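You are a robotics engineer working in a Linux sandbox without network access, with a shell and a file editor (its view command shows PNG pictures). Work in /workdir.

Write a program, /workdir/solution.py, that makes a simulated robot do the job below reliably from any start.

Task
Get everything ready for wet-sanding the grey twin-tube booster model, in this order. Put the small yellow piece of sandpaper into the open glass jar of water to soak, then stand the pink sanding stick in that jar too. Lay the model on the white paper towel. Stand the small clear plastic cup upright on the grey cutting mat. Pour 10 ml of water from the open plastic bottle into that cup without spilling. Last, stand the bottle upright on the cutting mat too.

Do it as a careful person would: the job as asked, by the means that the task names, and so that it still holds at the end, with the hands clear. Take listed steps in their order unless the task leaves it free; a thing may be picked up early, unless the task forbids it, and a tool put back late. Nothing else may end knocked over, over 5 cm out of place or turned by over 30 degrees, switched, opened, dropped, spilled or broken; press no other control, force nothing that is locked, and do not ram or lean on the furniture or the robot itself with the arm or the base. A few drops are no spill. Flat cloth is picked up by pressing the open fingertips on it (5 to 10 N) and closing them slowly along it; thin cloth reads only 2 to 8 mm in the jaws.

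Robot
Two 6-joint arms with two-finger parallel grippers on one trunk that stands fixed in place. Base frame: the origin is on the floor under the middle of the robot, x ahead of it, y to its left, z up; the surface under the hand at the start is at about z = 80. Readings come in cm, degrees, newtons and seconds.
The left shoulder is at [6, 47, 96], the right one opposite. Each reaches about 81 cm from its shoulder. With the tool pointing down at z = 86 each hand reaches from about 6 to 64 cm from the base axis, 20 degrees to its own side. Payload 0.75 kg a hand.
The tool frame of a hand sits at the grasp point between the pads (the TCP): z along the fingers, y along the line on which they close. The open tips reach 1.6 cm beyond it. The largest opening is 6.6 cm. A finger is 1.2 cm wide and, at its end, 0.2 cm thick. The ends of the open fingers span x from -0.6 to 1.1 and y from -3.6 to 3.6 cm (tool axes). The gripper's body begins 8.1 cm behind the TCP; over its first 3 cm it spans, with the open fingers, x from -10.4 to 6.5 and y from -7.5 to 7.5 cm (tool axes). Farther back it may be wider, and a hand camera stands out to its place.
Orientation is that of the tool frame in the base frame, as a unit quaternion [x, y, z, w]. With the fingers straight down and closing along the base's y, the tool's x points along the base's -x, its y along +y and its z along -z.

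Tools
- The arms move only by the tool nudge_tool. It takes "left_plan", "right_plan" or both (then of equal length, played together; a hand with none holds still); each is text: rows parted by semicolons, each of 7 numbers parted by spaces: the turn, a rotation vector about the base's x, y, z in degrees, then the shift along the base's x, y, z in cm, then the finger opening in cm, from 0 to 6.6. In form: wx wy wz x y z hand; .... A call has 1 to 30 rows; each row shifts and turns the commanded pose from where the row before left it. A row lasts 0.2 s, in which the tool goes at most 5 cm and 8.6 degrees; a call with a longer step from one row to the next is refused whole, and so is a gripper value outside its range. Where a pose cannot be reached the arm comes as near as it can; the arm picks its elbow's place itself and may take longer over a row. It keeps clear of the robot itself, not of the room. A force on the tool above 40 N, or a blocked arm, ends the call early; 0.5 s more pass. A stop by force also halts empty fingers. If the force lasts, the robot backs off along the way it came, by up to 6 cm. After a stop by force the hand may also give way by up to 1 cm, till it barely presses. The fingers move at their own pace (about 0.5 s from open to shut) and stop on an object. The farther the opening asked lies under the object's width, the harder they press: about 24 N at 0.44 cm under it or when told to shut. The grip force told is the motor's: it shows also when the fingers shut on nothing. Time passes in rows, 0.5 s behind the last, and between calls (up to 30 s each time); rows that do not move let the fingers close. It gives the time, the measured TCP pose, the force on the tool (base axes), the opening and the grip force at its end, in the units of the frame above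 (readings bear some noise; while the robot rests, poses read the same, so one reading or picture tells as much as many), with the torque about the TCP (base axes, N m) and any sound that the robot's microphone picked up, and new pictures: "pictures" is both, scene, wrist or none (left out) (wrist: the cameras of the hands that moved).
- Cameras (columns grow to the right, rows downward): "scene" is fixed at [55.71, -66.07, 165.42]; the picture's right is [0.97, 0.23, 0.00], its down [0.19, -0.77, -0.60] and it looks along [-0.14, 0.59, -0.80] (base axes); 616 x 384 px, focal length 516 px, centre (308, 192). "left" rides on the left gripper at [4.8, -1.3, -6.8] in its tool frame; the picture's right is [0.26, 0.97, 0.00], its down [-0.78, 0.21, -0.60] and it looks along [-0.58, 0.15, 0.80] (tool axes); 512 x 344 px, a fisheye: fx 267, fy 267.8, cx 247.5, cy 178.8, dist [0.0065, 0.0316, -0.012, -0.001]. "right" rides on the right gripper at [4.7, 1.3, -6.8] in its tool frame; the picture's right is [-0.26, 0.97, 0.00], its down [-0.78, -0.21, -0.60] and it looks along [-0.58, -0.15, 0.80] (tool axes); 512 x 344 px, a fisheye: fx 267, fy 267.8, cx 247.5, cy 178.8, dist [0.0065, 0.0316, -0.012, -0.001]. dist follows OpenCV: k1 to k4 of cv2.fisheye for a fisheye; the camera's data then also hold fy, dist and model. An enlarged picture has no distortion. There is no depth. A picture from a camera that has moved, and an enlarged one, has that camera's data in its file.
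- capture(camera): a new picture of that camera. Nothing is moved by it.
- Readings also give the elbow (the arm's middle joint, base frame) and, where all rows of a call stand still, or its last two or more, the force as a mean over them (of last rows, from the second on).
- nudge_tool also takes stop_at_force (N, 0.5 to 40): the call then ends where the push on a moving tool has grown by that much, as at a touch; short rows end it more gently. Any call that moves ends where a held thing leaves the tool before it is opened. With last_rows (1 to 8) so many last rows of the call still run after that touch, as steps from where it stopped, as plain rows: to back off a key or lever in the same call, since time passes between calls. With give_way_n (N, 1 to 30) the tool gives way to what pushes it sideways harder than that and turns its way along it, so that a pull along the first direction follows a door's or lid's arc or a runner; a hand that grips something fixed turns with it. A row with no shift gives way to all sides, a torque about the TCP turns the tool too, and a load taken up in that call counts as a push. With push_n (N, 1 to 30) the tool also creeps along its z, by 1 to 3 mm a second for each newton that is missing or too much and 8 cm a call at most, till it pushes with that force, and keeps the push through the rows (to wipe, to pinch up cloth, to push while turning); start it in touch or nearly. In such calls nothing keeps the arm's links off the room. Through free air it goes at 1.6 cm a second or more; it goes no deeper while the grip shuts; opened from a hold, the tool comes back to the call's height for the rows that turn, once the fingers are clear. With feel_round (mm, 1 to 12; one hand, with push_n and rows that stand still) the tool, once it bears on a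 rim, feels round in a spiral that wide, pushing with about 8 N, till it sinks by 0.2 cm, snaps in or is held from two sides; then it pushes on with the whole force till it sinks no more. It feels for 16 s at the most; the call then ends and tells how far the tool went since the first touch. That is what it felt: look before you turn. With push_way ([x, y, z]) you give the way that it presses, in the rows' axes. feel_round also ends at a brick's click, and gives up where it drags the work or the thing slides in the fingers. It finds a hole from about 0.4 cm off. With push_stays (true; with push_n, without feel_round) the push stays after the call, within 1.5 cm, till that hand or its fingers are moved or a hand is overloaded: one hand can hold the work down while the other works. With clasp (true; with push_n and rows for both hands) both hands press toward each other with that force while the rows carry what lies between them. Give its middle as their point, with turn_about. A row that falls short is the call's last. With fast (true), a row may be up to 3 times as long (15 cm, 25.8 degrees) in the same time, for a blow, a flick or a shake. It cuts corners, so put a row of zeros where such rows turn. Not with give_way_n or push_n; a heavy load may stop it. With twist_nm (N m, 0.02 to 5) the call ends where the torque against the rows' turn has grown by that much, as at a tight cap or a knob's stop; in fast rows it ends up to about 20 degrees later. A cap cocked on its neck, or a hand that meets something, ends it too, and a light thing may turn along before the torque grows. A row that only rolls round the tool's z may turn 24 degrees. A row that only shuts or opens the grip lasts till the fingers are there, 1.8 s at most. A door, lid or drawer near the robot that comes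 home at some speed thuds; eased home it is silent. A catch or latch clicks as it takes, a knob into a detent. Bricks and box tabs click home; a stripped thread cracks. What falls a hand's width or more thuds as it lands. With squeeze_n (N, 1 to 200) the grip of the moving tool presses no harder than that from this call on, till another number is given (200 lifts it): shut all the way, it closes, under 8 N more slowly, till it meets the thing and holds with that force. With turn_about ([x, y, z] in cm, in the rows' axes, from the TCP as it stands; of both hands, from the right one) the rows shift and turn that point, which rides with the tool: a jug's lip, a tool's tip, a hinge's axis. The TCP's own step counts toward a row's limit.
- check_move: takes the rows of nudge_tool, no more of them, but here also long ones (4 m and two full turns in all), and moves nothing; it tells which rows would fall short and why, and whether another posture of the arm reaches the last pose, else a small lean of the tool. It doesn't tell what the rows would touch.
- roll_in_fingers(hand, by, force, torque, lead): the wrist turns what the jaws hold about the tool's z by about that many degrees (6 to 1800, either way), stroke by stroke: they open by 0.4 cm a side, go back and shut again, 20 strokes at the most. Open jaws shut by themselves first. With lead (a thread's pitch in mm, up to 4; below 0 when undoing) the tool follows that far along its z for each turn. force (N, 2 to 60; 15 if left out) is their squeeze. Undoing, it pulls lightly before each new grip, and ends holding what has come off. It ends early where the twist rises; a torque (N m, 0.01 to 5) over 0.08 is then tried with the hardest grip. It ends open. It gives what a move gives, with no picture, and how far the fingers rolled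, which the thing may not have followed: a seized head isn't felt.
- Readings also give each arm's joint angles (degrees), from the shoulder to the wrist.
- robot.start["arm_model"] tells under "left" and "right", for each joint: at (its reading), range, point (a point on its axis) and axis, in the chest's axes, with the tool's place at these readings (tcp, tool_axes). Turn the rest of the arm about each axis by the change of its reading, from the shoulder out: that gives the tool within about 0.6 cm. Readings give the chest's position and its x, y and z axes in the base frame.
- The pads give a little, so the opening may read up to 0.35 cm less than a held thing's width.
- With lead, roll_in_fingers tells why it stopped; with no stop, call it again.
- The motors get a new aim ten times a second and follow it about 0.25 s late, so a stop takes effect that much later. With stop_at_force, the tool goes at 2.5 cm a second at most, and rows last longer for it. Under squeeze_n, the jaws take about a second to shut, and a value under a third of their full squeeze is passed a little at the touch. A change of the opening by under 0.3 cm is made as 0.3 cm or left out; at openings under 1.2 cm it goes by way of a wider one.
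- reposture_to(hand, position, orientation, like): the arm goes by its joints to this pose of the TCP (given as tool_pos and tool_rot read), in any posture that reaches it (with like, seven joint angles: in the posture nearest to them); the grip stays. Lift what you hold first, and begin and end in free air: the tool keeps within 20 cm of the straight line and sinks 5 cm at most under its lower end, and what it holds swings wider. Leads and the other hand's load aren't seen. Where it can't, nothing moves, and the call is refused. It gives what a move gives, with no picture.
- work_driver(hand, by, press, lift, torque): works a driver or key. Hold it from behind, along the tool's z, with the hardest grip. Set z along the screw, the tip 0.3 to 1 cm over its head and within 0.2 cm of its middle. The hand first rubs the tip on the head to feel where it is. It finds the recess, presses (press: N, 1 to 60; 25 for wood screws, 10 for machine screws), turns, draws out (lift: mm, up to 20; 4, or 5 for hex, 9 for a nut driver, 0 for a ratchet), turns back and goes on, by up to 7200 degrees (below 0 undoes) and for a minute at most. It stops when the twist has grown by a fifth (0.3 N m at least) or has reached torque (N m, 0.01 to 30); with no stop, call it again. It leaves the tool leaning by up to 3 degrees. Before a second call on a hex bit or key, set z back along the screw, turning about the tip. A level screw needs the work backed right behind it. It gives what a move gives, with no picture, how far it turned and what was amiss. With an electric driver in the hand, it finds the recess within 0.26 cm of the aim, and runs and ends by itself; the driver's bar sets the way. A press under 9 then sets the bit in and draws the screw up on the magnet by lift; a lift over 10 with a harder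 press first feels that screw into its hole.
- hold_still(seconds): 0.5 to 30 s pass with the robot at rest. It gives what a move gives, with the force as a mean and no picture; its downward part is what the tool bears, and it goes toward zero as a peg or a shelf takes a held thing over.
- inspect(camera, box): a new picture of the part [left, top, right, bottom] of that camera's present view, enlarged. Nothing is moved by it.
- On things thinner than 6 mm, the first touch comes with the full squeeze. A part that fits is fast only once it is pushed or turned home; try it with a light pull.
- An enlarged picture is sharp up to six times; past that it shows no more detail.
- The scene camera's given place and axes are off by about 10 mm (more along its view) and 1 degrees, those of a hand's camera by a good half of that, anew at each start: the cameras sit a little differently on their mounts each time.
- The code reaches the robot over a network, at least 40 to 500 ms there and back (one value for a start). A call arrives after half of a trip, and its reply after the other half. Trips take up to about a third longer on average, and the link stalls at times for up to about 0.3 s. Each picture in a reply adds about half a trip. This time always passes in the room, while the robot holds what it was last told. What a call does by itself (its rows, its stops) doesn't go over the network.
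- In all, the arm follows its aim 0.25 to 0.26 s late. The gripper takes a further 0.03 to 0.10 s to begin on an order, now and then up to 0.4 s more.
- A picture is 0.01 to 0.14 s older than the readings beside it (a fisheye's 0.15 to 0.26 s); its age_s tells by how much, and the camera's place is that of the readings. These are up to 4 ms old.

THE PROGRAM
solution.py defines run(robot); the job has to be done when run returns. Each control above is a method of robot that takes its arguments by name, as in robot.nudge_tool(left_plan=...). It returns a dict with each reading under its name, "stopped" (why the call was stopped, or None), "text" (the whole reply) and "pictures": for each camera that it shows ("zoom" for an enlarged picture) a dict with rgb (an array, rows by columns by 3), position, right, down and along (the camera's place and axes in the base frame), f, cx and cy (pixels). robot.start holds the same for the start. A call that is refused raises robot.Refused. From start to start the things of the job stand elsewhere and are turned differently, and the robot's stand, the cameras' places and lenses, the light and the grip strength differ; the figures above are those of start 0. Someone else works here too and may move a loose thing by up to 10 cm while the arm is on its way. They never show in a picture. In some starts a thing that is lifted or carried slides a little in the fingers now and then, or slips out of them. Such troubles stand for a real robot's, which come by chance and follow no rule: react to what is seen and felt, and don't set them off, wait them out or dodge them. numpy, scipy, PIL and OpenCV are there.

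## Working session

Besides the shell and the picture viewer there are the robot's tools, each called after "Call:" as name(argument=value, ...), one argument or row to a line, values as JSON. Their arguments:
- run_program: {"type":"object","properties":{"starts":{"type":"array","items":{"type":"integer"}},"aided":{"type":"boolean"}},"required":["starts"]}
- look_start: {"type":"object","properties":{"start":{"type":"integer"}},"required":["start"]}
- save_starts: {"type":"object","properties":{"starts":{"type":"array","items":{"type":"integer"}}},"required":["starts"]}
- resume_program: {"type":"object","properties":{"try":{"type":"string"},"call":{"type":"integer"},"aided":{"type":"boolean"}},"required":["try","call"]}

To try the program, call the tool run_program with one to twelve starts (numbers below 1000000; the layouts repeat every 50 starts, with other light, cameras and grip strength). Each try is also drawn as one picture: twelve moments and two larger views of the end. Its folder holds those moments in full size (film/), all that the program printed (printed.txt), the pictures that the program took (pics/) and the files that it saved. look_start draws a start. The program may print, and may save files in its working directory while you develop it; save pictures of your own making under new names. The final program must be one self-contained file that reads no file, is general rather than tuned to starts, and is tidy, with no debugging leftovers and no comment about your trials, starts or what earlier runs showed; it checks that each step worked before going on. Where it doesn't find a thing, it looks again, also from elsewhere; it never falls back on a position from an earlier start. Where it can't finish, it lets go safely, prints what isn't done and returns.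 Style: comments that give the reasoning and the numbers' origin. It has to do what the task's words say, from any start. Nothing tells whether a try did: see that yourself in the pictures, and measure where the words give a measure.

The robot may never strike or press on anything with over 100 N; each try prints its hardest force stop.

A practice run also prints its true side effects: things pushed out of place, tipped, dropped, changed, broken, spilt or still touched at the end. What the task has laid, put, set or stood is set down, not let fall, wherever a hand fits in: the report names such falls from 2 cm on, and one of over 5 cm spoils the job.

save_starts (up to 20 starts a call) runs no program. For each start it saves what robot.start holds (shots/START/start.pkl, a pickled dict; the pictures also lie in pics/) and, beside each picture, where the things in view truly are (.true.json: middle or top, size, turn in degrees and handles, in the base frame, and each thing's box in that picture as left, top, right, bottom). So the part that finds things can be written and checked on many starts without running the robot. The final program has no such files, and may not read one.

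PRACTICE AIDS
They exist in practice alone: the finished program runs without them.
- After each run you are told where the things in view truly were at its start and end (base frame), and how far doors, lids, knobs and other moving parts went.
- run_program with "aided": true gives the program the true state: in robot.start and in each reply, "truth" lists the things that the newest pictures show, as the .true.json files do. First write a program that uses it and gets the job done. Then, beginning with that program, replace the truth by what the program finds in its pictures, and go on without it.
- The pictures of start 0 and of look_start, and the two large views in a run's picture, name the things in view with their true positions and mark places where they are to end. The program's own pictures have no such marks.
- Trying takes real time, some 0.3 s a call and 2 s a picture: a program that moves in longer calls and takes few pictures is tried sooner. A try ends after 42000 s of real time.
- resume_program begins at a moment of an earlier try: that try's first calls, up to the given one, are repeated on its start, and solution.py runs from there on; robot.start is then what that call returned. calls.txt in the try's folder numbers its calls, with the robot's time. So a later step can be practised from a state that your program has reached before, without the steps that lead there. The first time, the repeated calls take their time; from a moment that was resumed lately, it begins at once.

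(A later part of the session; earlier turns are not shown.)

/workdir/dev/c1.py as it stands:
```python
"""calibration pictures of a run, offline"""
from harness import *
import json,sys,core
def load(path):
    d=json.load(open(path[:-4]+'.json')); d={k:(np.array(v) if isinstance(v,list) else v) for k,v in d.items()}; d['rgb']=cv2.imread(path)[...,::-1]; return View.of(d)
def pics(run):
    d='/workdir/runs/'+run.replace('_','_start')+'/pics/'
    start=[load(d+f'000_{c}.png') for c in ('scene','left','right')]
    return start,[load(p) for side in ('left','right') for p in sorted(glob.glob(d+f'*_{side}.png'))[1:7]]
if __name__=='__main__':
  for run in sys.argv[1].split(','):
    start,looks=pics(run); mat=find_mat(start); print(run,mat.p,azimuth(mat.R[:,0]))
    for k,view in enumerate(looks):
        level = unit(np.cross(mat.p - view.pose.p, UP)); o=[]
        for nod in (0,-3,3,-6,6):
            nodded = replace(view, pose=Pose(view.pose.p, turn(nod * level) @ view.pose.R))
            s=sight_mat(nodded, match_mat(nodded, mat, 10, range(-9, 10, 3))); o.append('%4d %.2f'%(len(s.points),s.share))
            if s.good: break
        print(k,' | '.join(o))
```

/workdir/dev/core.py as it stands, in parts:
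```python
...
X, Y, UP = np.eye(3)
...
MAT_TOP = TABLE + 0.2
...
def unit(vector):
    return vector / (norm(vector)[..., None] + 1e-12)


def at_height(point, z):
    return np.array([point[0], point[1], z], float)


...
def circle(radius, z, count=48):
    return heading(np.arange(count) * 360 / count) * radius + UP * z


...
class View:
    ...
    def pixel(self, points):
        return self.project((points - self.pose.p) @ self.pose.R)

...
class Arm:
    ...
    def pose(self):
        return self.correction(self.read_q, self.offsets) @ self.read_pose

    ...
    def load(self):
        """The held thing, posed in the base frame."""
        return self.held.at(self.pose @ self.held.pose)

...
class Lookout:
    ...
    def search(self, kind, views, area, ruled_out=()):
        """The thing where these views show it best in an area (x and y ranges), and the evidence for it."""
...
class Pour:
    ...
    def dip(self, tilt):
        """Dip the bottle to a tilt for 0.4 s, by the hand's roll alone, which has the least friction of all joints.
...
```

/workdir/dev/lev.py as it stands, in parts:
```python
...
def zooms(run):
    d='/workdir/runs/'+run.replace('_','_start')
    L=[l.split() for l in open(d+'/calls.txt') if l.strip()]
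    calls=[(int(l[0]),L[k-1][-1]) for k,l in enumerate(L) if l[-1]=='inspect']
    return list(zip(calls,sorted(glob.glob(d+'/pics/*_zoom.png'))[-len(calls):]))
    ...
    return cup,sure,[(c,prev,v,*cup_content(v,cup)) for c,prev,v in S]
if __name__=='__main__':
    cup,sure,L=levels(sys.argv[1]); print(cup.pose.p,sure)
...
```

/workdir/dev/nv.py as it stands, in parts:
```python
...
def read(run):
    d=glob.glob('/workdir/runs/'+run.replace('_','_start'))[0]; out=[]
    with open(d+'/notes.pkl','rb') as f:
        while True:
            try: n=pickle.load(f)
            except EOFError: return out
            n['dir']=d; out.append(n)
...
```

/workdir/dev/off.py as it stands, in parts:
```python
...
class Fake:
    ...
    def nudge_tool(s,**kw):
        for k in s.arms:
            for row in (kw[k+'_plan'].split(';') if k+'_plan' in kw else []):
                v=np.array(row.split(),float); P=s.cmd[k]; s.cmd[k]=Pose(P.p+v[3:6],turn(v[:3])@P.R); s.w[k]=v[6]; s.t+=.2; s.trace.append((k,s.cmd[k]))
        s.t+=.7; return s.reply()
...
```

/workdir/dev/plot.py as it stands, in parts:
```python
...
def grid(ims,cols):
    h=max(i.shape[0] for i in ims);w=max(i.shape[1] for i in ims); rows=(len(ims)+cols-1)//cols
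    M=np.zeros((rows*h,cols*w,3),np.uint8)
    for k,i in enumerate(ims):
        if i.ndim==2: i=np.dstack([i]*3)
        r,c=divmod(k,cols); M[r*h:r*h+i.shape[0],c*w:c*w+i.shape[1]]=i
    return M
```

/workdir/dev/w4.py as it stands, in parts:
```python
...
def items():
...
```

```bash
cd /workdir; md5sum solution.py dev/old/solution_063.py; for d in runs/065_*; do echo $d; tail -n 2 $d/log.txt | cut -c1-60; ls -l --time-style=full-iso $d/film.png $d/state_*.pkl | awk '{print $7,$9}' | sort | sed -n '1p;$p'; done; for s in 4041 4046; do echo $s; grep "# ring\|# level\|# dip" runs/065_start$s/log.txt | tail -n 42 | sed 's/thing=\[[^]]*\]//; s/moved=\[[^]]*\]//' | cut -c6-110; done; cat dev/wet.py
```

```text
53b6e1105154b5fccb29acf750854895  solution.py
53b6e1105154b5fccb29acf750854895  dev/old/solution_063.py
runs/065_start4027
391 570.3 real 6963 +0.9 reposture_to    
392 571.1 real 6964 +0.7 reposture_to    
00:00:00.000000000 runs/065_start4027/film.png
13:02:21.035479015 runs/065_start4027/state_211.pkl
runs/065_start4041
375 596.0 real 2384 +1.0 reposture_to    
376 596.9 real 2385 +0.8 reposture_to    
00:00:00.000000000 runs/065_start4041/film.png
12:24:55.743077939 runs/065_start4041/state_195.pkl
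runs/065_start4046
400 542.8 real 2178 +0.9 reposture_to    
401 543.6 real 2179 +0.7 reposture_to    
00:00:00.000000000 runs/065_start4046/film.png
12:23:40.627074771 runs/065_start4046/state_198.pkl
runs/065_start5002
385 691.5 real 2335 +1.1 reposture_to    
386 692.6 real 2336 +1.0 reposture_to    
00:00:00.000000000 runs/065_start5002/film.png
12:25:53.173321795 runs/065_start5002/state_207.pkl
4041
 level  level=1.34 content=10.31 clear=0.93 tilt=78.77
 dip rest=79.03 peak=83.38 gain=-0.02 poured=-0.04
 ring  /0.78 best=[-0. -0.] miss=0.05 tilt=81.29
 level  level=1.34 content=10.30 clear=0.93 tilt=80.98
 dip rest=81.51 peak=84.48 gain=-0.01 poured=-0.05
 ring  /0.78 best=[-0.09  0.09] miss=0.16 tilt=81.51
 level  level=1.33 content=10.26 clear=0.93 tilt=80.98
 dip rest=82.04 peak=85.54 gain=-0.03 poured=-0.08
 ring  /0.78 best=[ 0.09 -0.09] miss=0.13 tilt=83.13
 level  level=1.34 content=10.29 clear=0.93 tilt=83.08
 dip rest=83.13 peak=86.58 gain=0.03 poured=-0.06
 ring  /0.75 best=[-0.09 -0.  ] miss=0.17 tilt=83.13
 level  level=1.36 content=10.52 clear=0.92 tilt=83.08
 dip rest=82.98 peak=87.59 gain=0.23 poured=0.17
 ring  /0.76 best=[ 0.09 -0.  ] miss=0.08 tilt=84.89
 level  level=1.83 content=15.01 clear=0.94 tilt=85.09
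 level  level=1.72 content=13.87 clear=0.93 tilt=85.09
 dip rest=84.43 peak=88.59 gain=3.35 poured=3.52
 ring  /0.74 best=[0.27 0.27] miss=0.28 tilt=84.43
 level  level=1.88 content=15.46 clear=0.94 tilt=85.09
 level  level=1.77 content=14.36 clear=0.94 tilt=85.09
 dip rest=84.39 peak=88.35 gain=0.49 poured=4.02
 ring  /0.80 best=[-0.09 -0.09] miss=0.31 tilt=84.39
 level  level=1.97 content=16.41 clear=0.94 tilt=85.09
 level  level=1.86 content=15.30 clear=0.93 tilt=85.09
 dip rest=84.30 peak=88.74 gain=0.94 poured=4.95
 ring  /0.80 best=[-0.18 -0.09] miss=0.32 tilt=84.30
 level  level=2.02 content=16.91 clear=0.94 tilt=85.09
 level  level=1.92 content=15.85 clear=0.94 tilt=85.09
 dip rest=84.07 peak=89.10 gain=0.55 poured=5.50
 ring  /0.79 best=[-0. -0.] miss=0.30 tilt=84.07
 level  level=2.12 content=18.01 clear=0.93 tilt=85.09
 level  level=2.03 content=17.05 clear=0.93 tilt=85.09
 dip rest=84.10 peak=89.50 gain=1.20 poured=6.70
 ring  /0.80 best=[-0. -0.] miss=0.27 tilt=84.10
 level  level=2.31 content=20.04 clear=0.92 tilt=85.09
 level  level=2.22 content=18.98 clear=0.93 tilt=85.09
 dip rest=84.45 peak=89.75 gain=1.93 poured=8.63
 ring  /0.80 best=[0.09 0.09] miss=0.28 tilt=84.45
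 level  level=2.46 content=21.74 clear=0.93 tilt=85.09
 level  level=2.36 content=20.61 clear=0.94 tilt=85.09
 dip rest=84.07 peak=89.50 gain=1.63 poured=10.26
4046
 dip rest=85.23 peak=89.59 gain=0.07 poured=-0.04
 ring  /0.67 best=[0.09 0.49] miss=0.60 tilt=86.91
 level  level=1.33 content=10.25 clear=0.90 tilt=87.09
 dip rest=87.28 peak=90.59 gain=-0.00 poured=-0.04
 ring  /0.67 best=[-0.13 -0.58] miss=0.25 tilt=87.28
 level  level=1.33 content=10.27 clear=0.90 tilt=87.09
 dip rest=87.23 peak=91.59 gain=0.02 poured=-0.03
 ring  /0.67 best=[-0.    0.09] miss=0.36 tilt=88.87
 level  level=1.37 content=10.60 clear=0.90 tilt=89.09
 level  level=1.38 content=10.65 clear=0.89 tilt=89.09
 dip rest=89.34 peak=92.59 gain=0.39 poured=0.36
 ring  /0.69 best=[0.09 0.22] miss=0.48 tilt=89.34
 level  level=1.39 content=10.77 clear=0.89 tilt=89.09
 dip rest=89.30 peak=93.09 gain=0.12 poured=0.48
 ring  /0.69 best=[-0.09 -0.22] miss=0.10 tilt=89.30
 level  level=1.59 content=12.63 clear=0.91 tilt=89.09
 level  level=1.49 content=11.66 clear=0.89 tilt=89.09
 dip rest=89.16 peak=94.09 gain=0.89 poured=1.36
 ring  /0.70 best=[-0.    0.18] miss=0.22 tilt=89.16
 level  level=1.79 content=14.54 clear=0.91 tilt=89.09
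 level  level=1.69 content=13.56 clear=0.90 tilt=89.09
 dip rest=89.33 peak=94.46 gain=1.90 poured=3.27
 ring  /0.70 best=[-0. -0.] miss=0.12 tilt=89.33
 level  level=1.94 content=16.07 clear=0.90 tilt=89.09
 level  level=1.86 content=15.25 clear=0.91 tilt=89.09
 dip rest=89.17 peak=94.59 gain=1.69 poured=4.95
 ring  /0.73 best=[-0.   -0.09] miss=0.10 tilt=89.17
 level  level=2.13 content=18.04 clear=0.90 tilt=89.09
 level  level=2.05 content=17.25 clear=0.91 tilt=89.09
 dip rest=89.08 peak=94.77 gain=2.01 poured=6.96
 ring  /0.73 best=[-0. -0.] miss=0.14 tilt=89.08
 level  level=2.30 content=19.87 clear=0.88 tilt=89.09
 level  level=2.21 content=18.94 clear=0.90 tilt=89.09
 dip rest=89.07 peak=94.77 gain=1.68 poured=8.64
 ring  /0.73 best=[-0.09 -0.  ] miss=0.11 tilt=89.07
 level  level=2.35 content=20.44 clear=0.89 tilt=89.09
 level  level=2.27 content=19.56 clear=0.90 tilt=89.09
 dip rest=89.20 peak=94.58 gain=0.63 poured=9.27
 ring  /0.73 best=[ 0.09 -0.  ] miss=0.11 tilt=89.20
 level  level=2.40 content=21.06 clear=0.88 tilt=89.09
 level  level=2.32 content=20.16 clear=0.90 tilt=89.09
 dip rest=88.88 peak=94.54 gain=0.60 poured=9.87
"""the last scene close-up round the cup"""
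from lev import *
def crop(v,p,r,n=400):
    c=v.pixel(p); s=v.focal[0]*r/norm(p-v.pose.p); k=n/2/s
    return cv2.warpAffine(np.clip(v.rgb,0,255).astype(np.uint8)[...,::-1].copy(),np.array([[k,0,n/2-c[0]*k],[0,k,n/2-c[1]*k]]),(n,n),flags=cv2.INTER_CUBIC)
ims=[]
for a in sys.argv[1:]:
    run,x,y=a.split(','); p=np.array([float(x),float(y),80.5])
    V=[(c,load(f)) for (c,prev),f in zooms(run)[-14:]]
    V=[(c,v) for c,v in V if v.inside(v.pixel(p),90) and v.pose.p[2]>135]
    c,v=V[-1]; im=crop(v,p,11); cv2.putText(im,'%s call %d'%(run,c),(4,16),0,.55,(0,0,255),2); ims.append(im)
cv2.imwrite('m.png',grid(ims,4))
```

View /workdir/runs/065_start4041/film.png

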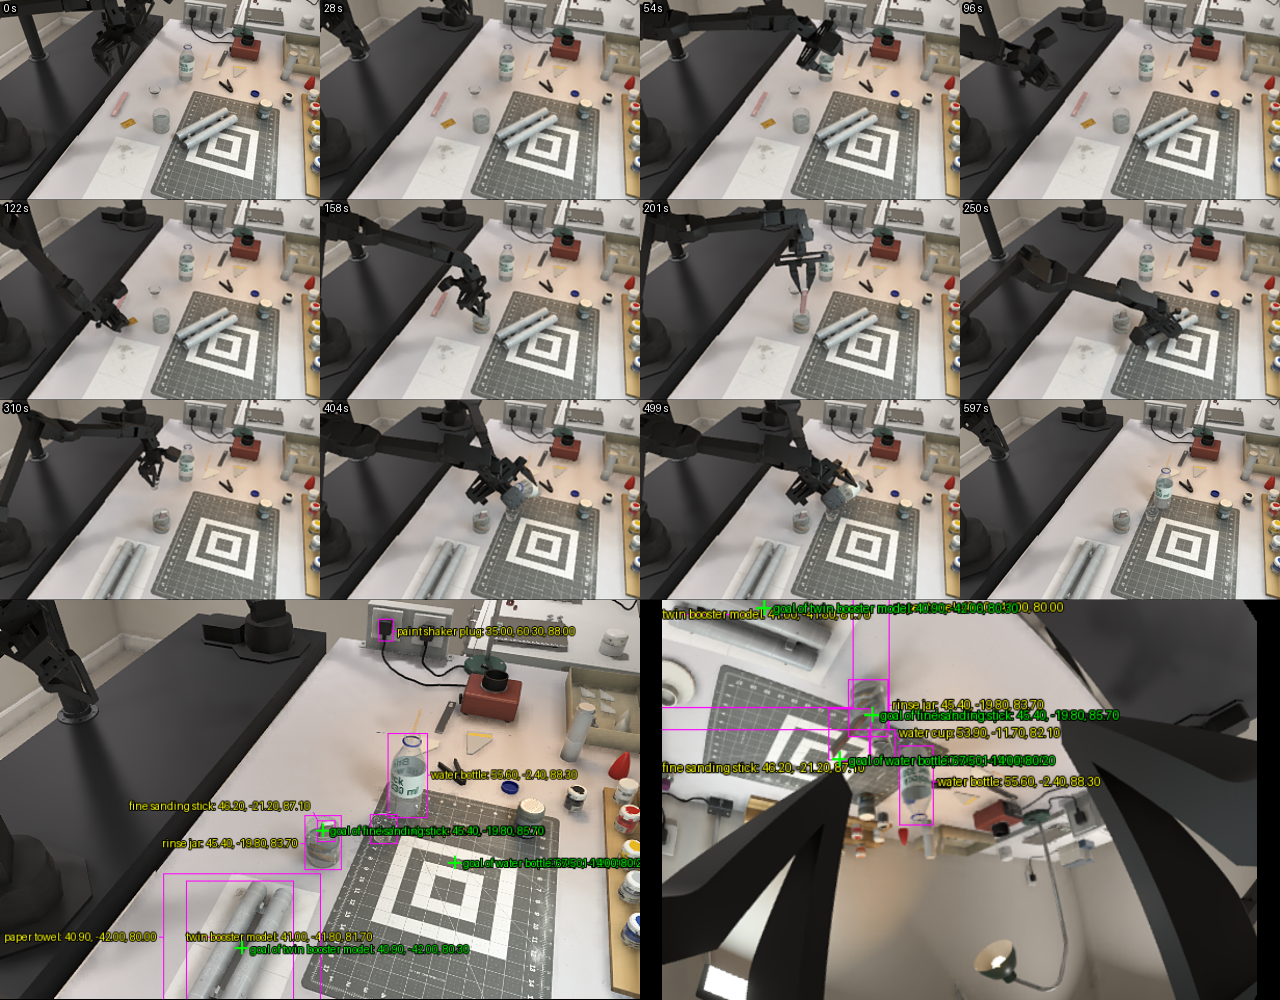

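```bash
cd /workdir/dev; export OMP_NUM_THREADS=1; awk '$3=="real" && $5+0>40 {print $1,$4,$5,$6}' ../runs/065_start4027/log.txt | head -8 | tr '\n' '|'; echo; for s in 4027 4041; do awk '$3=="real" && $1%50==0 {printf "%s:%s ", $1,$4}' ../runs/065_start$s/log.txt; echo; done; cat > rg.py <<'E'
"""ring close-ups of the last dips of a logged run"""
from lev import *
import pickle
def notes(run):
    f=open('/workdir/runs/'+run.replace('_','_start')+'/notes.pkl','rb')
    while True:
        try: yield pickle.load(f)
        except EOFError: return
if __name__=='__main__':
    run,tag,n,size=sys.argv[1],sys.argv[2],int(sys.argv[3]),int(sys.argv[4]); Z={c:f for (c,prev),f in zooms(run)}
    ims=[]
    for N in [N for N in notes(run) if N['tag']==tag][-n:]:
        im=cv2.resize(cv2.imread(Z[N['call']]),(size,size),interpolation=cv2.INTER_AREA); cv2.putText(im,'%d'%N['call'],(4,16),0,.55,(0,0,255),2); ims.append(im)
    cv2.imwrite('m.png',grid(ims,3))
E
python3 rg.py 065_4041 ring 9 420
```

```text
133 349 +47.3 nudge_tool|138 441 +52.7 nudge_tool|139 507 +65.6 nudge_tool|143 613 +78.1 nudge_tool|160 927 +50.8 nudge_tool|161 974 +47.2 nudge_tool|163 1207 +207.7 nudge_tool|168 1299 +41.3 nudge_tool|
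50:119 100:249 150:728 200:2365 250:3845 300:4763 350:6668 
50:109 100:262 150:428 200:562 250:686 300:963 350:2201 
```

View /workdir/dev/m.png

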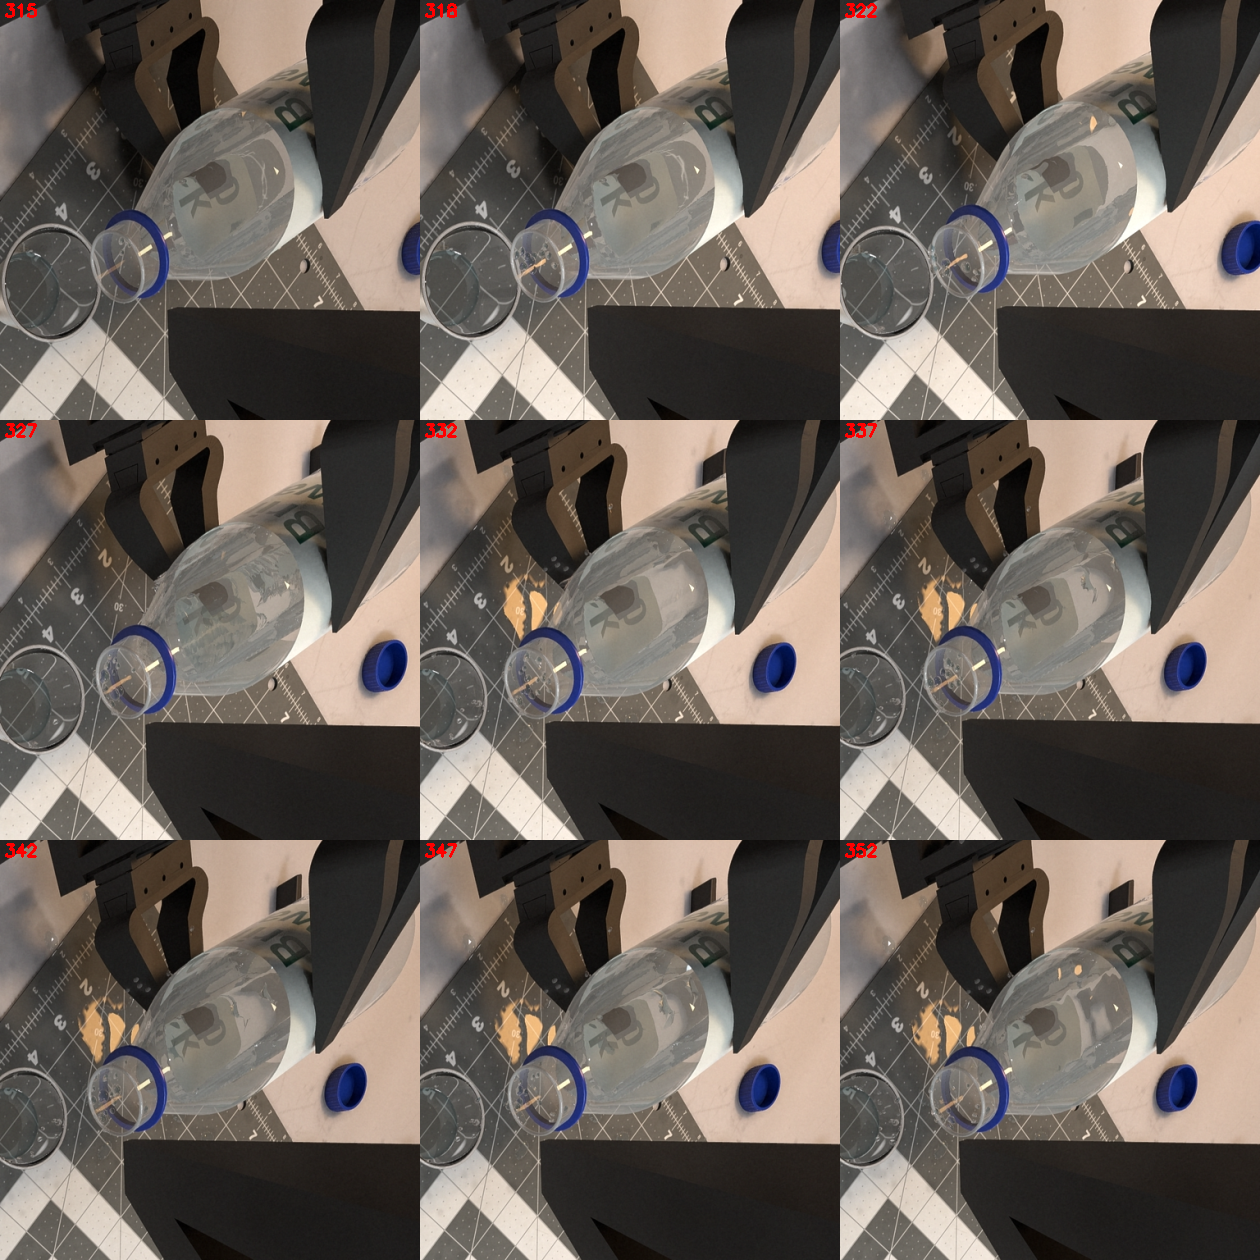

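```bash
cd /workdir/dev; export OMP_NUM_THREADS=1; grep -n "^def pouring" -B3 -A32 ../src/g_plan.py; grep -n "def pour_goal" -A32 ../src/g_plan.py; cat > rg2.py <<'E'
from rg import *
for run in sys.argv[1:]:
    Ns=[N for N in notes(run) if N['tag']=='ring']; print(run, {k:v for k,v in Ns[-1]['truth']['water bottle'].items() if k not in('box','name')})
    for N in Ns[-13:]:
        b=N['moved'][0]; c=np.array(N['truth']['water cup']['centre']); T=N['truth']['water bottle']; ax=b.pose.R[:,2]; t=unit(ax*[1,1,0]); B=np.array([t,np.cross(UP,t),UP])
        down=unit(-UP+ax*ax[2]); lip=b.pose.p+16.3*ax+1.3*down
        print(N['call'],'tilt %.1f'%N['tilt'],'lip from rim middle',(B@(lip-c-1.9*UP)).round(1),'true-believed middle',(B@(np.array(T['centre'])-b.middle)).round(1))
E
python3 rg2.py 065_4041 065_4046 065_4027 065_5002
```

```text
80-    return (np.abs(q - other)[..., [3, 5]] < 150).all(-1)
81-
82-
83:def pouring(cup, hold, toward, aside, tilt):
84-    """The bottle's pose when tilted toward an azimuth, from which the fingers point that far aside.
85-
86-    Its lip is as low over the cup as its foot allows.
87-    """
88-    angle, tilted = np.radians(tilt), spin(2, toward) @ spin(1, tilt)
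89-    foot = BOTTLE.height * np.cos(angle) + (BOTTLE.size[0] / 2 - LIP[0]) * np.sin(angle)
90-    height = np.maximum(foot + np.interp(tilt, (0, 20, 50, 70), (4.3, 2.5, 2.5, 1.7)), CUP.height + LIP_ABOVE)
91-    back = np.interp(tilt, (0, 40), (7.0, 0.7))  # the stream leaves the lip forward
92-    # Unless the fingers point square across, a dip swings the lip sideways while it lowers it by 0.6 cm.
93-    across = 0.6 / np.tan(np.radians(aside))
94-    lip = (cup.pose.p + np.multiply.outer(height, UP) - np.asarray(back)[..., None] * heading(toward)
95-           + np.asarray(across)[..., None] * heading(toward + 90))
96-    return Pose(lip - tilted @ LIP, tilted @ spin(2, aside - azimuth(hold.R[:, 2])))
97-
98-
99-class Planner:
100-    """Chooses grasps and goals. A hold is the tool's pose in the frame of the thing that it holds.
101-
102-    Each goal comes with its worth: about 1 with room and reach to spare, below IMPOSSIBLE if there is none.
103-    """
104-
105-    def __init__(self, bench):
106-        self.bench, self.things = bench, bench.things
107-        self.paper_spots = np.zeros((0, 3))  # where the paper lies in the jar, from the jar's foot
108-        self.paper_sunk = True
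109-        self.vacant = []                     # places on the bare bench from which things were taken
110-        self.dead_ends = []                  # arms and tool poses of grasps that led nowhere
111-
112-    def pick_comfort(self, arm, thing, grasps):
113-        return self.bench.comfort(arm, [((thing.pose @ grasps.poses).backed(back), grasps.opening, None,
114-                                         [thing.name, BENCH]) for back in (0, 3, 6, LOOK_BACK)])
115-
243:    def pour_goal(self, arm, hold, wrist):
244-        """The azimuth toward which to tilt the bottle, and how far aside from that the fingers point."""
245-        # Tilted mostly sideways the bottle lies on a finger and cannot swing between the pads,
246-        # and the hand's roll alone can dose the water.
247-        toward, aside = combinations(range(0, 360, 10), (-90, -75, -60, -45, 45, 60, 75, 90))
248-        load, stages = BOTTLE.at(hold.inverse()).points, []
249-        for tilt in (0, 20, 40, 60, 75, 85, 96):
250-            poses = pouring(self.things[CUP.name], hold, toward, aside, tilt) @ hold
251-            stages += [(poses, WIDE_OPEN, None, [BOTTLE.name]),
252-                       (poses, WIDE_OPEN, load, [BOTTLE.name, CUP.name, BENCH])]
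253-        comfort = self.bench.comfort(arm, stages) * same_wrist(arm.solve(stages[0][0]), wrist)
254-        # The other hand sees best into the cup if the bottle is tilted toward it.
255-        away = np.abs(wrap(toward - azimuth(self.bench.other(arm).shoulder - self.things[CUP.name].pose.p))) / 180
256-        k, worth = best_option(np.minimum(comfort, 1 - 0.65 * away), (90 - np.abs(aside)) / 150)
257-        return (toward[k], aside[k]), worth
258-
259-    def pour_and_stand(self, arm, hold, wrist):
260-        goal, worth = self.bottle_goal(arm, hold, wrist)
261-        if worth > IMPOSSIBLE:
262-            worth = min(worth + 0.3, self.pour_goal(arm, hold, wrist)[1])
263-        return goal, worth
264-
265-
065_4041 {'centre': [57.5, -3.6, 88.9], 'size': [6.2, 6.2, 16.3], 'yaw': -41.0, 'tilt': 84, 'foot_top_z': [84.2, 93.5]}
301 tilt 78.5 lip from rim middle [-1.  -0.   2.9] true-believed middle [ 0.1  0.4 -0.3]
304 tilt 79.0 lip from rim middle [-1.2  0.1  2.7] true-believed middle [ 0.2  0.3 -0.2]
308 tilt 81.3 lip from rim middle [-1.1  0.   2.5] true-believed middle [ 0.2  0.3 -0.2]
311 tilt 81.5 lip from rim middle [-1.  -0.1  2.2] true-believed middle [ 0.2  0.4 -0.2]
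315 tilt 83.1 lip from rim middle [-1.   0.1  1.9] true-believed middle [ 0.2  0.3 -0.2]
318 tilt 83.1 lip from rim middle [-0.9  0.1  1.9] true-believed middle [ 0.2  0.4 -0.3]
322 tilt 84.9 lip from rim middle [-1.  -0.   2.5] true-believed middle [ 0.2  0.4 -0.2]
327 tilt 84.4 lip from rim middle [-1.2  0.3  3.1] true-believed middle [0.5 0.2 0.2]
332 tilt 84.4 lip from rim middle [-1.1  0.3  3.6] true-believed middle [0.4 0.3 0.1]
337 tilt 84.3 lip from rim middle [-0.8  0.2  4. ] true-believed middle [ 0.2  0.4 -0.1]
342 tilt 84.1 lip from rim middle [-0.9  0.2  4.2] true-believed middle [ 0.3  0.4 -0.2]
347 tilt 84.1 lip from rim middle [-0.9  0.2  4.3] true-believed middle [ 0.2  0.4 -0.2]
352 tilt 84.5 lip from rim middle [-1.   0.3  4.4] true-believed middle [ 0.4  0.3 -0. ]
065_4046 {'centre': [59.5, 9.7, 88.8], 'size': [6.2, 6.2, 16.3], 'yaw': -33.0, 'tilt': 85, 'foot_top_z': [84.0, 93.5]}
324 tilt 84.7 lip from rim middle [-1.2  1.6  2.3] true-believed middle [ 0.6 -0.4 -0.2]
327 tilt 85.2 lip from rim middle [-1.2  1.5  2.3] true-believed middle [ 0.7 -0.4 -0.2]
331 tilt 86.9 lip from rim middle [-1.7  1.2  1.7] true-believed middle [ 1.2 -0.2 -0.3]
334 tilt 87.3 lip from rim middle [-1.1  1.4  1.4] true-believed middle [ 0.6 -0.3 -0.3]
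338 tilt 88.9 lip from rim middle [-1.5  1.4  1.8] true-believed middle [ 0.7 -0.3 -0.1]
343 tilt 89.3 lip from rim middle [-1.7  1.4  2.1] true-believed middle [ 0.9 -0.2  0.1]
346 tilt 89.3 lip from rim middle [-1.3  1.5  2.6] true-believed middle [ 0.7 -0.3 -0.2]
351 tilt 89.2 lip from rim middle [-1.4  1.5  2.7] true-believed middle [ 0.9 -0.2  0.1]
356 tilt 89.3 lip from rim middle [-1.3  1.5  3. ] true-believed middle [ 0.8 -0.2 -0. ]
361 tilt 89.2 lip from rim middle [-1.3  1.6  3.3] true-believed middle [ 0.8 -0.2 -0.1]
366 tilt 89.1 lip from rim middle [-1.3  1.7  3.5] true-believed middle [ 0.8 -0.2 -0. ]
371 tilt 89.1 lip from rim middle [-1.3  1.7  3.7] true-believed middle [ 0.7 -0.2 -0.2]
376 tilt 89.2 lip from rim middle [-1.3  1.6  3.7] true-believed middle [ 0.8 -0.2 -0.1]
065_4027 {'centre': [59.1, 10.8, 85.7], 'size': [6.2, 6.2, 16.3], 'yaw': -41.0, 'tilt': 83, 'foot_top_z': [80.8, 90.5]}
315 tilt 78.7 lip from rim middle [-0.9  0.6  2.8] true-believed middle [0.3 0.1 0. ]
318 tilt 78.9 lip from rim middle [-0.7  0.8  2.9] true-believed middle [ 0.1  0.  -0. ]
322 tilt 80.6 lip from rim middle [-0.7  0.7  2.2] true-believed middle [0.1 0.1 0. ]
325 tilt 81.3 lip from rim middle [-0.7  0.7  2.2] true-believed middle [ 0.   0.1 -0. ]
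329 tilt 83.1 lip from rim middle [-0.8  0.6  1.9] true-believed middle [0.1 0.1 0. ]
332 tilt 83.6 lip from rim middle [-0.8  0.7  1.8] true-believed middle [ 0.  0. -0.]
337 tilt 83.4 lip from rim middle [-0.7  0.7  1.9] true-believed middle [0.1 0.1 0. ]
342 tilt 83.3 lip from rim middle [-0.6  0.8  1.8] true-believed middle [-0.1 -0.  -0.1]
347 tilt 83.3 lip from rim middle [-0.6  0.7  1.7] true-believed middle [-0.1  0.  -0.1]
352 tilt 83.6 lip from rim middle [-0.6  0.7  1.5] true-believed middle [-0.1  0.1 -0.1]
357 tilt 83.6 lip from rim middle [-0.6  0.7  1.4] true-believed middle [-0. -0. -0.]
362 tilt 83.8 lip from rim middle [-0.7  0.7  1.4] true-believed middle [0.1 0.1 0. ]
367 tilt 83.7 lip from rim middle [-0.7  0.6  1.3] true-believed middle [0. 0. 0.]
065_5002 {'centre': [52.9, -16.9, 86.0], 'size': [6.2, 6.2, 16.3], 'yaw': -21.0, 'tilt': 84, 'foot_top_z': [81.7, 90.2]}
312 tilt 76.6 lip from rim middle [-0.6 -0.3  3.4] true-believed middle [-0.  -0.1  0. ]
315 tilt 77.0 lip from rim middle [-0.6 -0.3  3.4] true-believed middle [-0.1 -0.1 -0. ]
319 tilt 78.4 lip from rim middle [-0.6 -0.3  2.9] true-believed middle [-0.1 -0.   0.1]
322 tilt 79.0 lip from rim middle [-0.5 -0.2  2.8] true-believed middle [-0.1 -0.1  0. ]
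326 tilt 80.8 lip from rim middle [-0.5 -0.2  2.3] true-believed middle [-0.2 -0.1 -0.1]
329 tilt 81.1 lip from rim middle [-0.6 -0.2  2.2] true-believed middle [-0.  -0.   0.1]
333 tilt 83.2 lip from rim middle [-0.6 -0.2  2. ] true-believed middle [-0.1 -0.   0.1]
336 tilt 83.7 lip from rim middle [-0.6 -0.3  1.9] true-believed middle [-0.  -0.1  0. ]
341 tilt 83.6 lip from rim middle [-0.5 -0.3  1.9] true-believed middle [-0.2 -0.  -0.1]
346 tilt 83.5 lip from rim middle [-0.5 -0.3  1.8] true-believed middle [-0.2 -0.  -0. ]
351 tilt 83.8 lip from rim middle [-0.6 -0.3  1.6] true-believed middle [-0.1 -0.   0.1]
356 tilt 83.7 lip from rim middle [-0.5 -0.3  1.6] true-believed middle [-0.1 -0.1 -0.1]
361 tilt 83.9 lip from rim middle [-0.6 -0.3  1.4] true-believed middle [-0.1 -0.   0.1]
```

```bash
cd /workdir/dev; export OMP_NUM_THREADS=1; grep -n "LIP_ABOVE =" ../src/*.py; cat > rg3.py <<'E'
"""top-down view of the bench round the cup, pour direction to the right"""
from rg import *
ims=[]
for run in sys.argv[1:]:
    Z={c:f for (c,prev),f in zooms(run)}; A=list(notes(run)); Ns=[N for N in A if N['tag']=='ring']
    N=Ns[-1]; b=N['moved'][0]; c=np.array(N['truth']['water cup']['centre']); t=unit(b.pose.R[:,2]*[1,1,0]); s=np.cross(UP,t)
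    u,w=np.meshgrid(np.linspace(-13,13,416),np.linspace(13,-13,416)); P=at_height(c,MAT_TOP)+u[...,None]*t+w[...,None]*s
    later=[(M,v) for M in A if M['call']>N['call']+6 for v in M.get('views',[]) if isinstance(v.rgb,str) and 'zoom' in v.rgb]
    def top(v):
        k=int(v.rgb[:3]); im=cv2.imread(Z[k]); v=replace(v,rgb=im); o=cv2.remap(im,v.pixel(P).astype(np.float32),None,cv2.INTER_CUBIC)
        cv2.circle(o,(208,208),int(2.3*16),(0,255,0),1); cv2.putText(o,'%s %d'%(run,k),(4,16),0,.55,(0,0,255),2); return o
    L=sorted([top(v) for M,v in later],key=lambda o:-(o.sum(-1)>0).mean())
    ims+=[top(Ns[-8]['views'][0]),top(Ns[-1]['views'][0]),L[0]]
cv2.imwrite('m.png',grid(ims,3))
E
python3 rg3.py 065_4041 065_4046
python3 - <<'E'
import re,glob,numpy as np
for f in sorted(glob.glob('/workdir/runs/0*_start*/log.txt')):
    run=f.split('/')[3]
    if int(run[:3])<44: continue
    out=[]; z=None
    for l in open(f):
        m=re.search(r'^\d+ ([\d.]+) real.*nudge_tool.* rows (\d+) pos \[(.*?)\]',l)
        if m: z=float(m[3].replace(',',' ').split()[2]); t=float(m[1])
        m=re.search(r'# dip.*peak=([\d.]+) gain=([-\d.]+) poured=([-\d.]+)',l)
        if m and float(m[3])>0.9 and float(m[1])>75: out.append((t,z,float(m[1])))
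    if out: o=np.array(out); print(run,'n',len(o),'peak %.1f..%.1f'%(o[0,2],o[-1,2]),'rise %+.1f in %.0fs'%(o[-1,1]-o[0,1],o[-1,0]-o[0,0]),end=' | ')
E
echo; grep "nudge_tool\|hold_still" ../runs/065_start4041/log.txt | awk '$1>305 && $1<358' | cut -d' ' -f1,2,6- | cut -c1-110
```

```text
../src/g_plan.py:7:LIP_ABOVE = 2.0   # over the cup's rim in pouring; the ring hangs 0.4 cm lower, and a dip takes off 0.9 more
044_start101 n 25 peak 89.6..84.3 rise -0.8 in 357s | 044_start102 n 9 peak 87.6..88.8 rise +1.0 in 28s | 044_start104 n 8 peak 86.7..87.1 rise +1.0 in 25s | 044_start105 n 9 peak 89.6..91.1 rise -0.2 in 34s | 044_start108 n 8 peak 87.7..88.0 rise -0.1 in 28s | 044_start113 n 8 peak 85.8..86.1 rise -0.4 in 27s | 044_start117 n 3 peak 89.6..89.3 rise -0.0 in 6s | 044_start119 n 9 peak 89.6..90.6 rise -0.3 in 26s | 044_start127 n 9 peak 88.6..89.3 rise -0.3 in 25s | 044_start129 n 8 peak 86.7..87.5 rise +0.8 in 24s | 044_start132 n 11 peak 86.7..87.5 rise +0.8 in 40s | 044_start133 n 9 peak 88.6..89.9 rise +1.2 in 34s | 045_start151 n 7 peak 86.6..87.5 rise -0.3 in 20s | 045_start155 n 8 peak 87.6..88.5 rise -0.2 in 30s | 045_start156 n 7 peak 87.6..88.1 rise -0.1 in 26s | 045_start159 n 4 peak 88.6..88.6 rise -0.1 in 14s | 045_start161 n 7 peak 85.5..86.7 rise -0.3 in 24s | 045_start163 n 6 peak 87.6..88.3 rise -0.2 in 26s | 045_start164 n 6 peak 87.6..88.5 rise -0.2 in 17s | 045_start172 n 8 peak 88.6..90.0 rise -0.3 in 25s | 045_start174 n 6 peak 85.5..85.6 rise -0.2 in 21s | 045_start180 n 6 peak 89.6..90.5 rise -0.2 in 20s | 045_start181 n 7 peak 86.6..87.1 rise -0.2 in 25s | 046_start102 n 7 peak 87.6..88.1 rise -0.2 in 27s | 046_start163 n 7 peak 87.6..88.7 rise +1.0 in 26s | 046_start179 n 5 peak 88.6..88.9 rise -0.2 in 17s | 046_start208 n 5 peak 84.5..85.5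 rise -0.1 in 15s | 046_start210 n 74 peak 76.2..97.0 rise +0.0 in 364s | 046_start212 n 6 peak 86.6..86.7 rise -0.4 in 24s | 046_start214 n 6 peak 88.6..89.2 rise -0.1 in 19s | 046_start222 n 3 peak 87.6..87.6 rise +0.3 in 7s | 046_start226 n 7 peak 86.6..87.4 rise +0.9 in 24s | 046_start228 n 6 peak 86.6..86.8 rise -0.6 in 23s | 046_start231 n 7 peak 84.5..85.6 rise -0.2 in 21s | 046_start234 n 9 peak 89.6..90.9 rise -0.5 in 33s | 047_start210 n 5 peak 88.6..89.2 rise -0.1 in 15s | 047_start250 n 6 peak 85.5..86.0 rise -0.3 in 23s | 047_start253 n 7 peak 89.6..90.1 rise -0.3 in 31s | 047_start257 n 7 peak 87.6..90.2 rise +0.1 in 38s | 047_start265 n 9 peak 84.5..86.0 rise -0.4 in 22s | 047_start266 n 8 peak 86.6..87.7 rise -0.2 in 32s | 047_start268 n 6 peak 86.6..86.7 rise -0.3 in 18s | 047_start270 n 7 peak 87.6..88.4 rise +0.6 in 23s | 047_start275 n 8 peak 88.6..88.8 rise +0.9 in 33s | 047_start277 n 7 peak 89.6..89.9 rise +0.8 in 30s | 047_start283 n 7 peak 90.6..90.8 rise -0.3 in 28s | 050_start137 n 7 peak 85.5..86.2 rise -0.2 in 26s | 051_start187 n 7 peak 85.5..86.0 rise -0.3 in 28s | 051_start237 n 5 peak 89.6..89.8 rise +0.5 in 15s | 051_start257 n 5 peak 87.6..87.5 rise -0.2 in 24s | 051_start273 n 4 peak 88.6..88.4 rise +0.5 in 15s | 051_start287 n 6 peak 89.6..89.8 rise -0.2 in 21s | 051_start87 n 5 peak 87.6..87.8 rise -0.0 in 18s | 065_start4027 n 7 peak 88.1..88.5 rise -0.6 in 58s | 065_start4041 n 7 peak 88.6..89.5 rise +1.4 in 63s | 065_start4046 n 7 peak 94.1..94.5 rise +1.1 in 56s | 065_start5002 n 6 peak 87.6..87.7 rise -0.4 in 56s | 
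307 469.9 nudge_tool  left rows 1 pos [55.81, -5.22, 86.31] F [-3.3, 6.8, 5.2] w 5.28  
309 472.9 nudge_tool  left rows 10 pos [55.66, -5.31, 86.11] F [-2.1, 4.6, 2.7] w 5.28  
312 476.3 nudge_tool  left rows 10 pos [55.58, -5.28, 86.01] F [0.1, 0.9, 1.8] w 5.28  
314 477.8 nudge_tool  left rows 2 pos [55.78, -5.29, 86.06] F [-13.0, 19.8, 6.8] w 5.28  
316 480.9 nudge_tool  left rows 10 pos [55.8, -5.35, 86.12] F [-8.0, 10.4, 5.2] w 5.28  
319 484.3 nudge_tool  left rows 10 pos [55.77, -5.38, 86.01] F [0.6, -1.2, 1.6] w 5.28  
321 485.9 nudge_tool  left rows 2 pos [55.67, -5.24, 86.99] F [3.4, -4.1, -10.3] w 5.28  
323 489.0 nudge_tool  left rows 10 pos [55.74, -5.46, 87.56] F [1.4, -0.9, -7.6] w 5.28  
325 496.1 hold_still    
328 499.5 nudge_tool  left rows 10 pos [55.85, -5.49, 88.09] F [0.9, -1.2, -5.7] w 5.28  
330 506.6 hold_still    
333 509.9 nudge_tool  left rows 10 pos [55.85, -5.61, 88.46] F [7.0, -9.5, -6.1] w 5.28  
335 517.0 hold_still    
338 520.4 nudge_tool  left rows 10 pos [55.85, -5.59, 88.61] F [5.7, -6.5, -5.2] w 5.28  
340 527.5 hold_still    
343 530.9 nudge_tool  left rows 10 pos [55.87, -5.54, 88.7] F [0.0, 0.2, -4.5] w 5.28  
345 538.0 hold_still    
348 541.4 nudge_tool  left rows 10 pos [55.86, -5.57, 88.86] F [-3.9, 5.1, -2.2] w 5.28  
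350 548.4 hold_still    
353 551.8 nudge_tool  left rows 10 pos [55.85, -5.61, 88.97] F [8.9, -12.5, -5.6] w 5.28  
355 558.9 hold_still    
357 563.9 nudge_tool  left rows 19 pos [54.46, -7.17, 89.68] F [14.9, -19.3, -12.4] w 5.28  
```

View /workdir/dev/m.png

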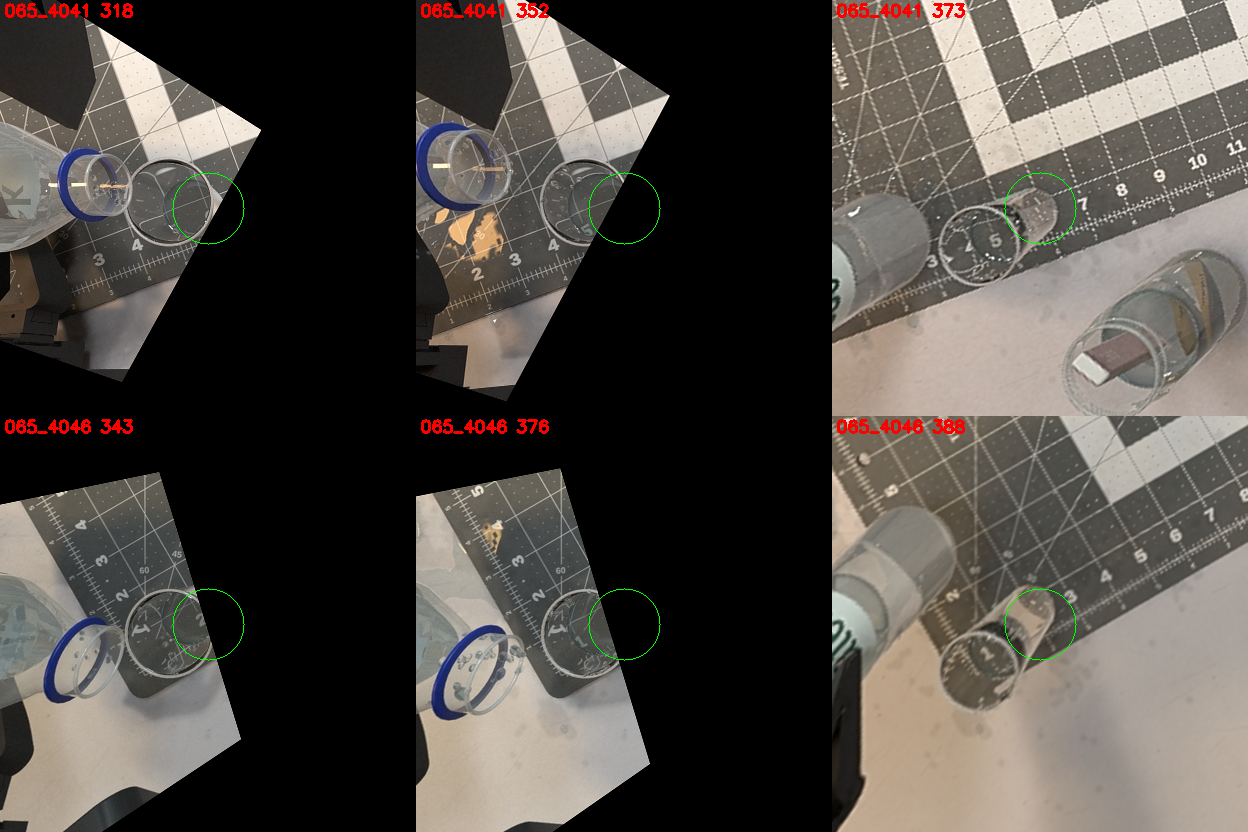

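```bash
cd /workdir/dev; export OMP_NUM_THREADS=1; python3 rg3.py 065_4027 065_5002; grep -n "^TRIES" ../src/*.py; for s in 4041 4046; do ls ../runs/065_start$s/state_*; done | tr '\n' ' '; awk '$3=="real" && $1>255 {printf "%s:%s%s ", $1,substr($6,1,1),$5}' ../runs/065_start4041/log.txt
```

```text
../src/a_head.py:21:TRIES = 4  # how often anything is tried before it is given up
../runs/065_start4041/state_042.pkl ../runs/065_start4041/state_083.pkl ../runs/065_start4041/state_124.pkl ../runs/065_start4041/state_159.pkl ../runs/065_start4041/state_195.pkl ../runs/065_start4046/state_042.pkl ../runs/065_start4046/state_081.pkl ../runs/065_start4046/state_124.pkl ../runs/065_start4046/state_163.pkl ../runs/065_start4046/state_198.pkl 256:n+4.4 257:i+1.1 258:n+1.9 259:i+1.0 260:n+4.6 261:i+1.1 262:i+1.2 263:n+4.4 264:i+1.0 265:n+2.2 266:i+1.2 267:n+4.5 268:i+1.5 269:i+1.3 270:n+4.1 271:i+1.0 272:n+2.1 273:i+1.1 274:n+4.6 275:i+1.0 276:i+1.2 277:n+4.2 278:i+1.1 279:n+2.0 280:i+1.3 281:n+4.2 282:i+1.0 283:i+1.2 284:n+4.5 285:i+1.1 286:n+2.1 287:i+1.1 288:n+28.9 289:i+1.8 290:i+1.7 291:n+32.9 292:i+1.1 293:n+10.4 294:i+3.8 295:n+42.1 296:i+1.3 297:i+1.7 298:n+52.7 299:i+2.0 300:n+15.3 301:i+8.8 302:n+72.5 303:i+2.0 304:i+2.8 305:n+62.2 306:i+1.7 307:n+14.7 308:i+8.9 309:n+74.6 310:i+5.3 311:i+4.6 312:n+74.4 313:i+7.8 314:n+42.2 315:i+9.8 316:n+89.6 317:i+7.7 318:i+8.9 319:n+77.9 320:i+7.8 321:n+46.7 322:i+7.7 323:n+81.2 324:i+1.6 325:h+11.2 326:i+2.3 327:i+2.5 328:n+70.8 329:i+5.3 330:h+78.5 331:i+8.6 332:i+8.4 333:n+70.6 334:i+3.4 335:h+17.1 336:i+2.4 337:i+2.5 338:n+58.2 339:i+2.4 340:h+13.0 341:i+2.9 342:i+2.2 343:n+59.0 344:i+2.3 345:h+13.0 346:i+1.7 347:i+1.6 348:n+37.7 349:i+4.6 350:h+33.8 351:i+4.6 352:i+2.4 353:n+39.8 354:i+4.3 355:h+21.3 356:i+2.2 357:n+49.4 358:n+12.3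 359:n+7.2 360:n+3.2 361:n+1.2 362:i+1.2 363:i+1.4 364:i+1.2 365:n+1.9 366:n+5.3 367:n+5.2 368:n+3.1 369:n+6.7 370:i+1.4 371:i+0.9 372:i+1.3 373:i+1.1 374:i+1.1 375:r+1.0 376:r+0.8 
```

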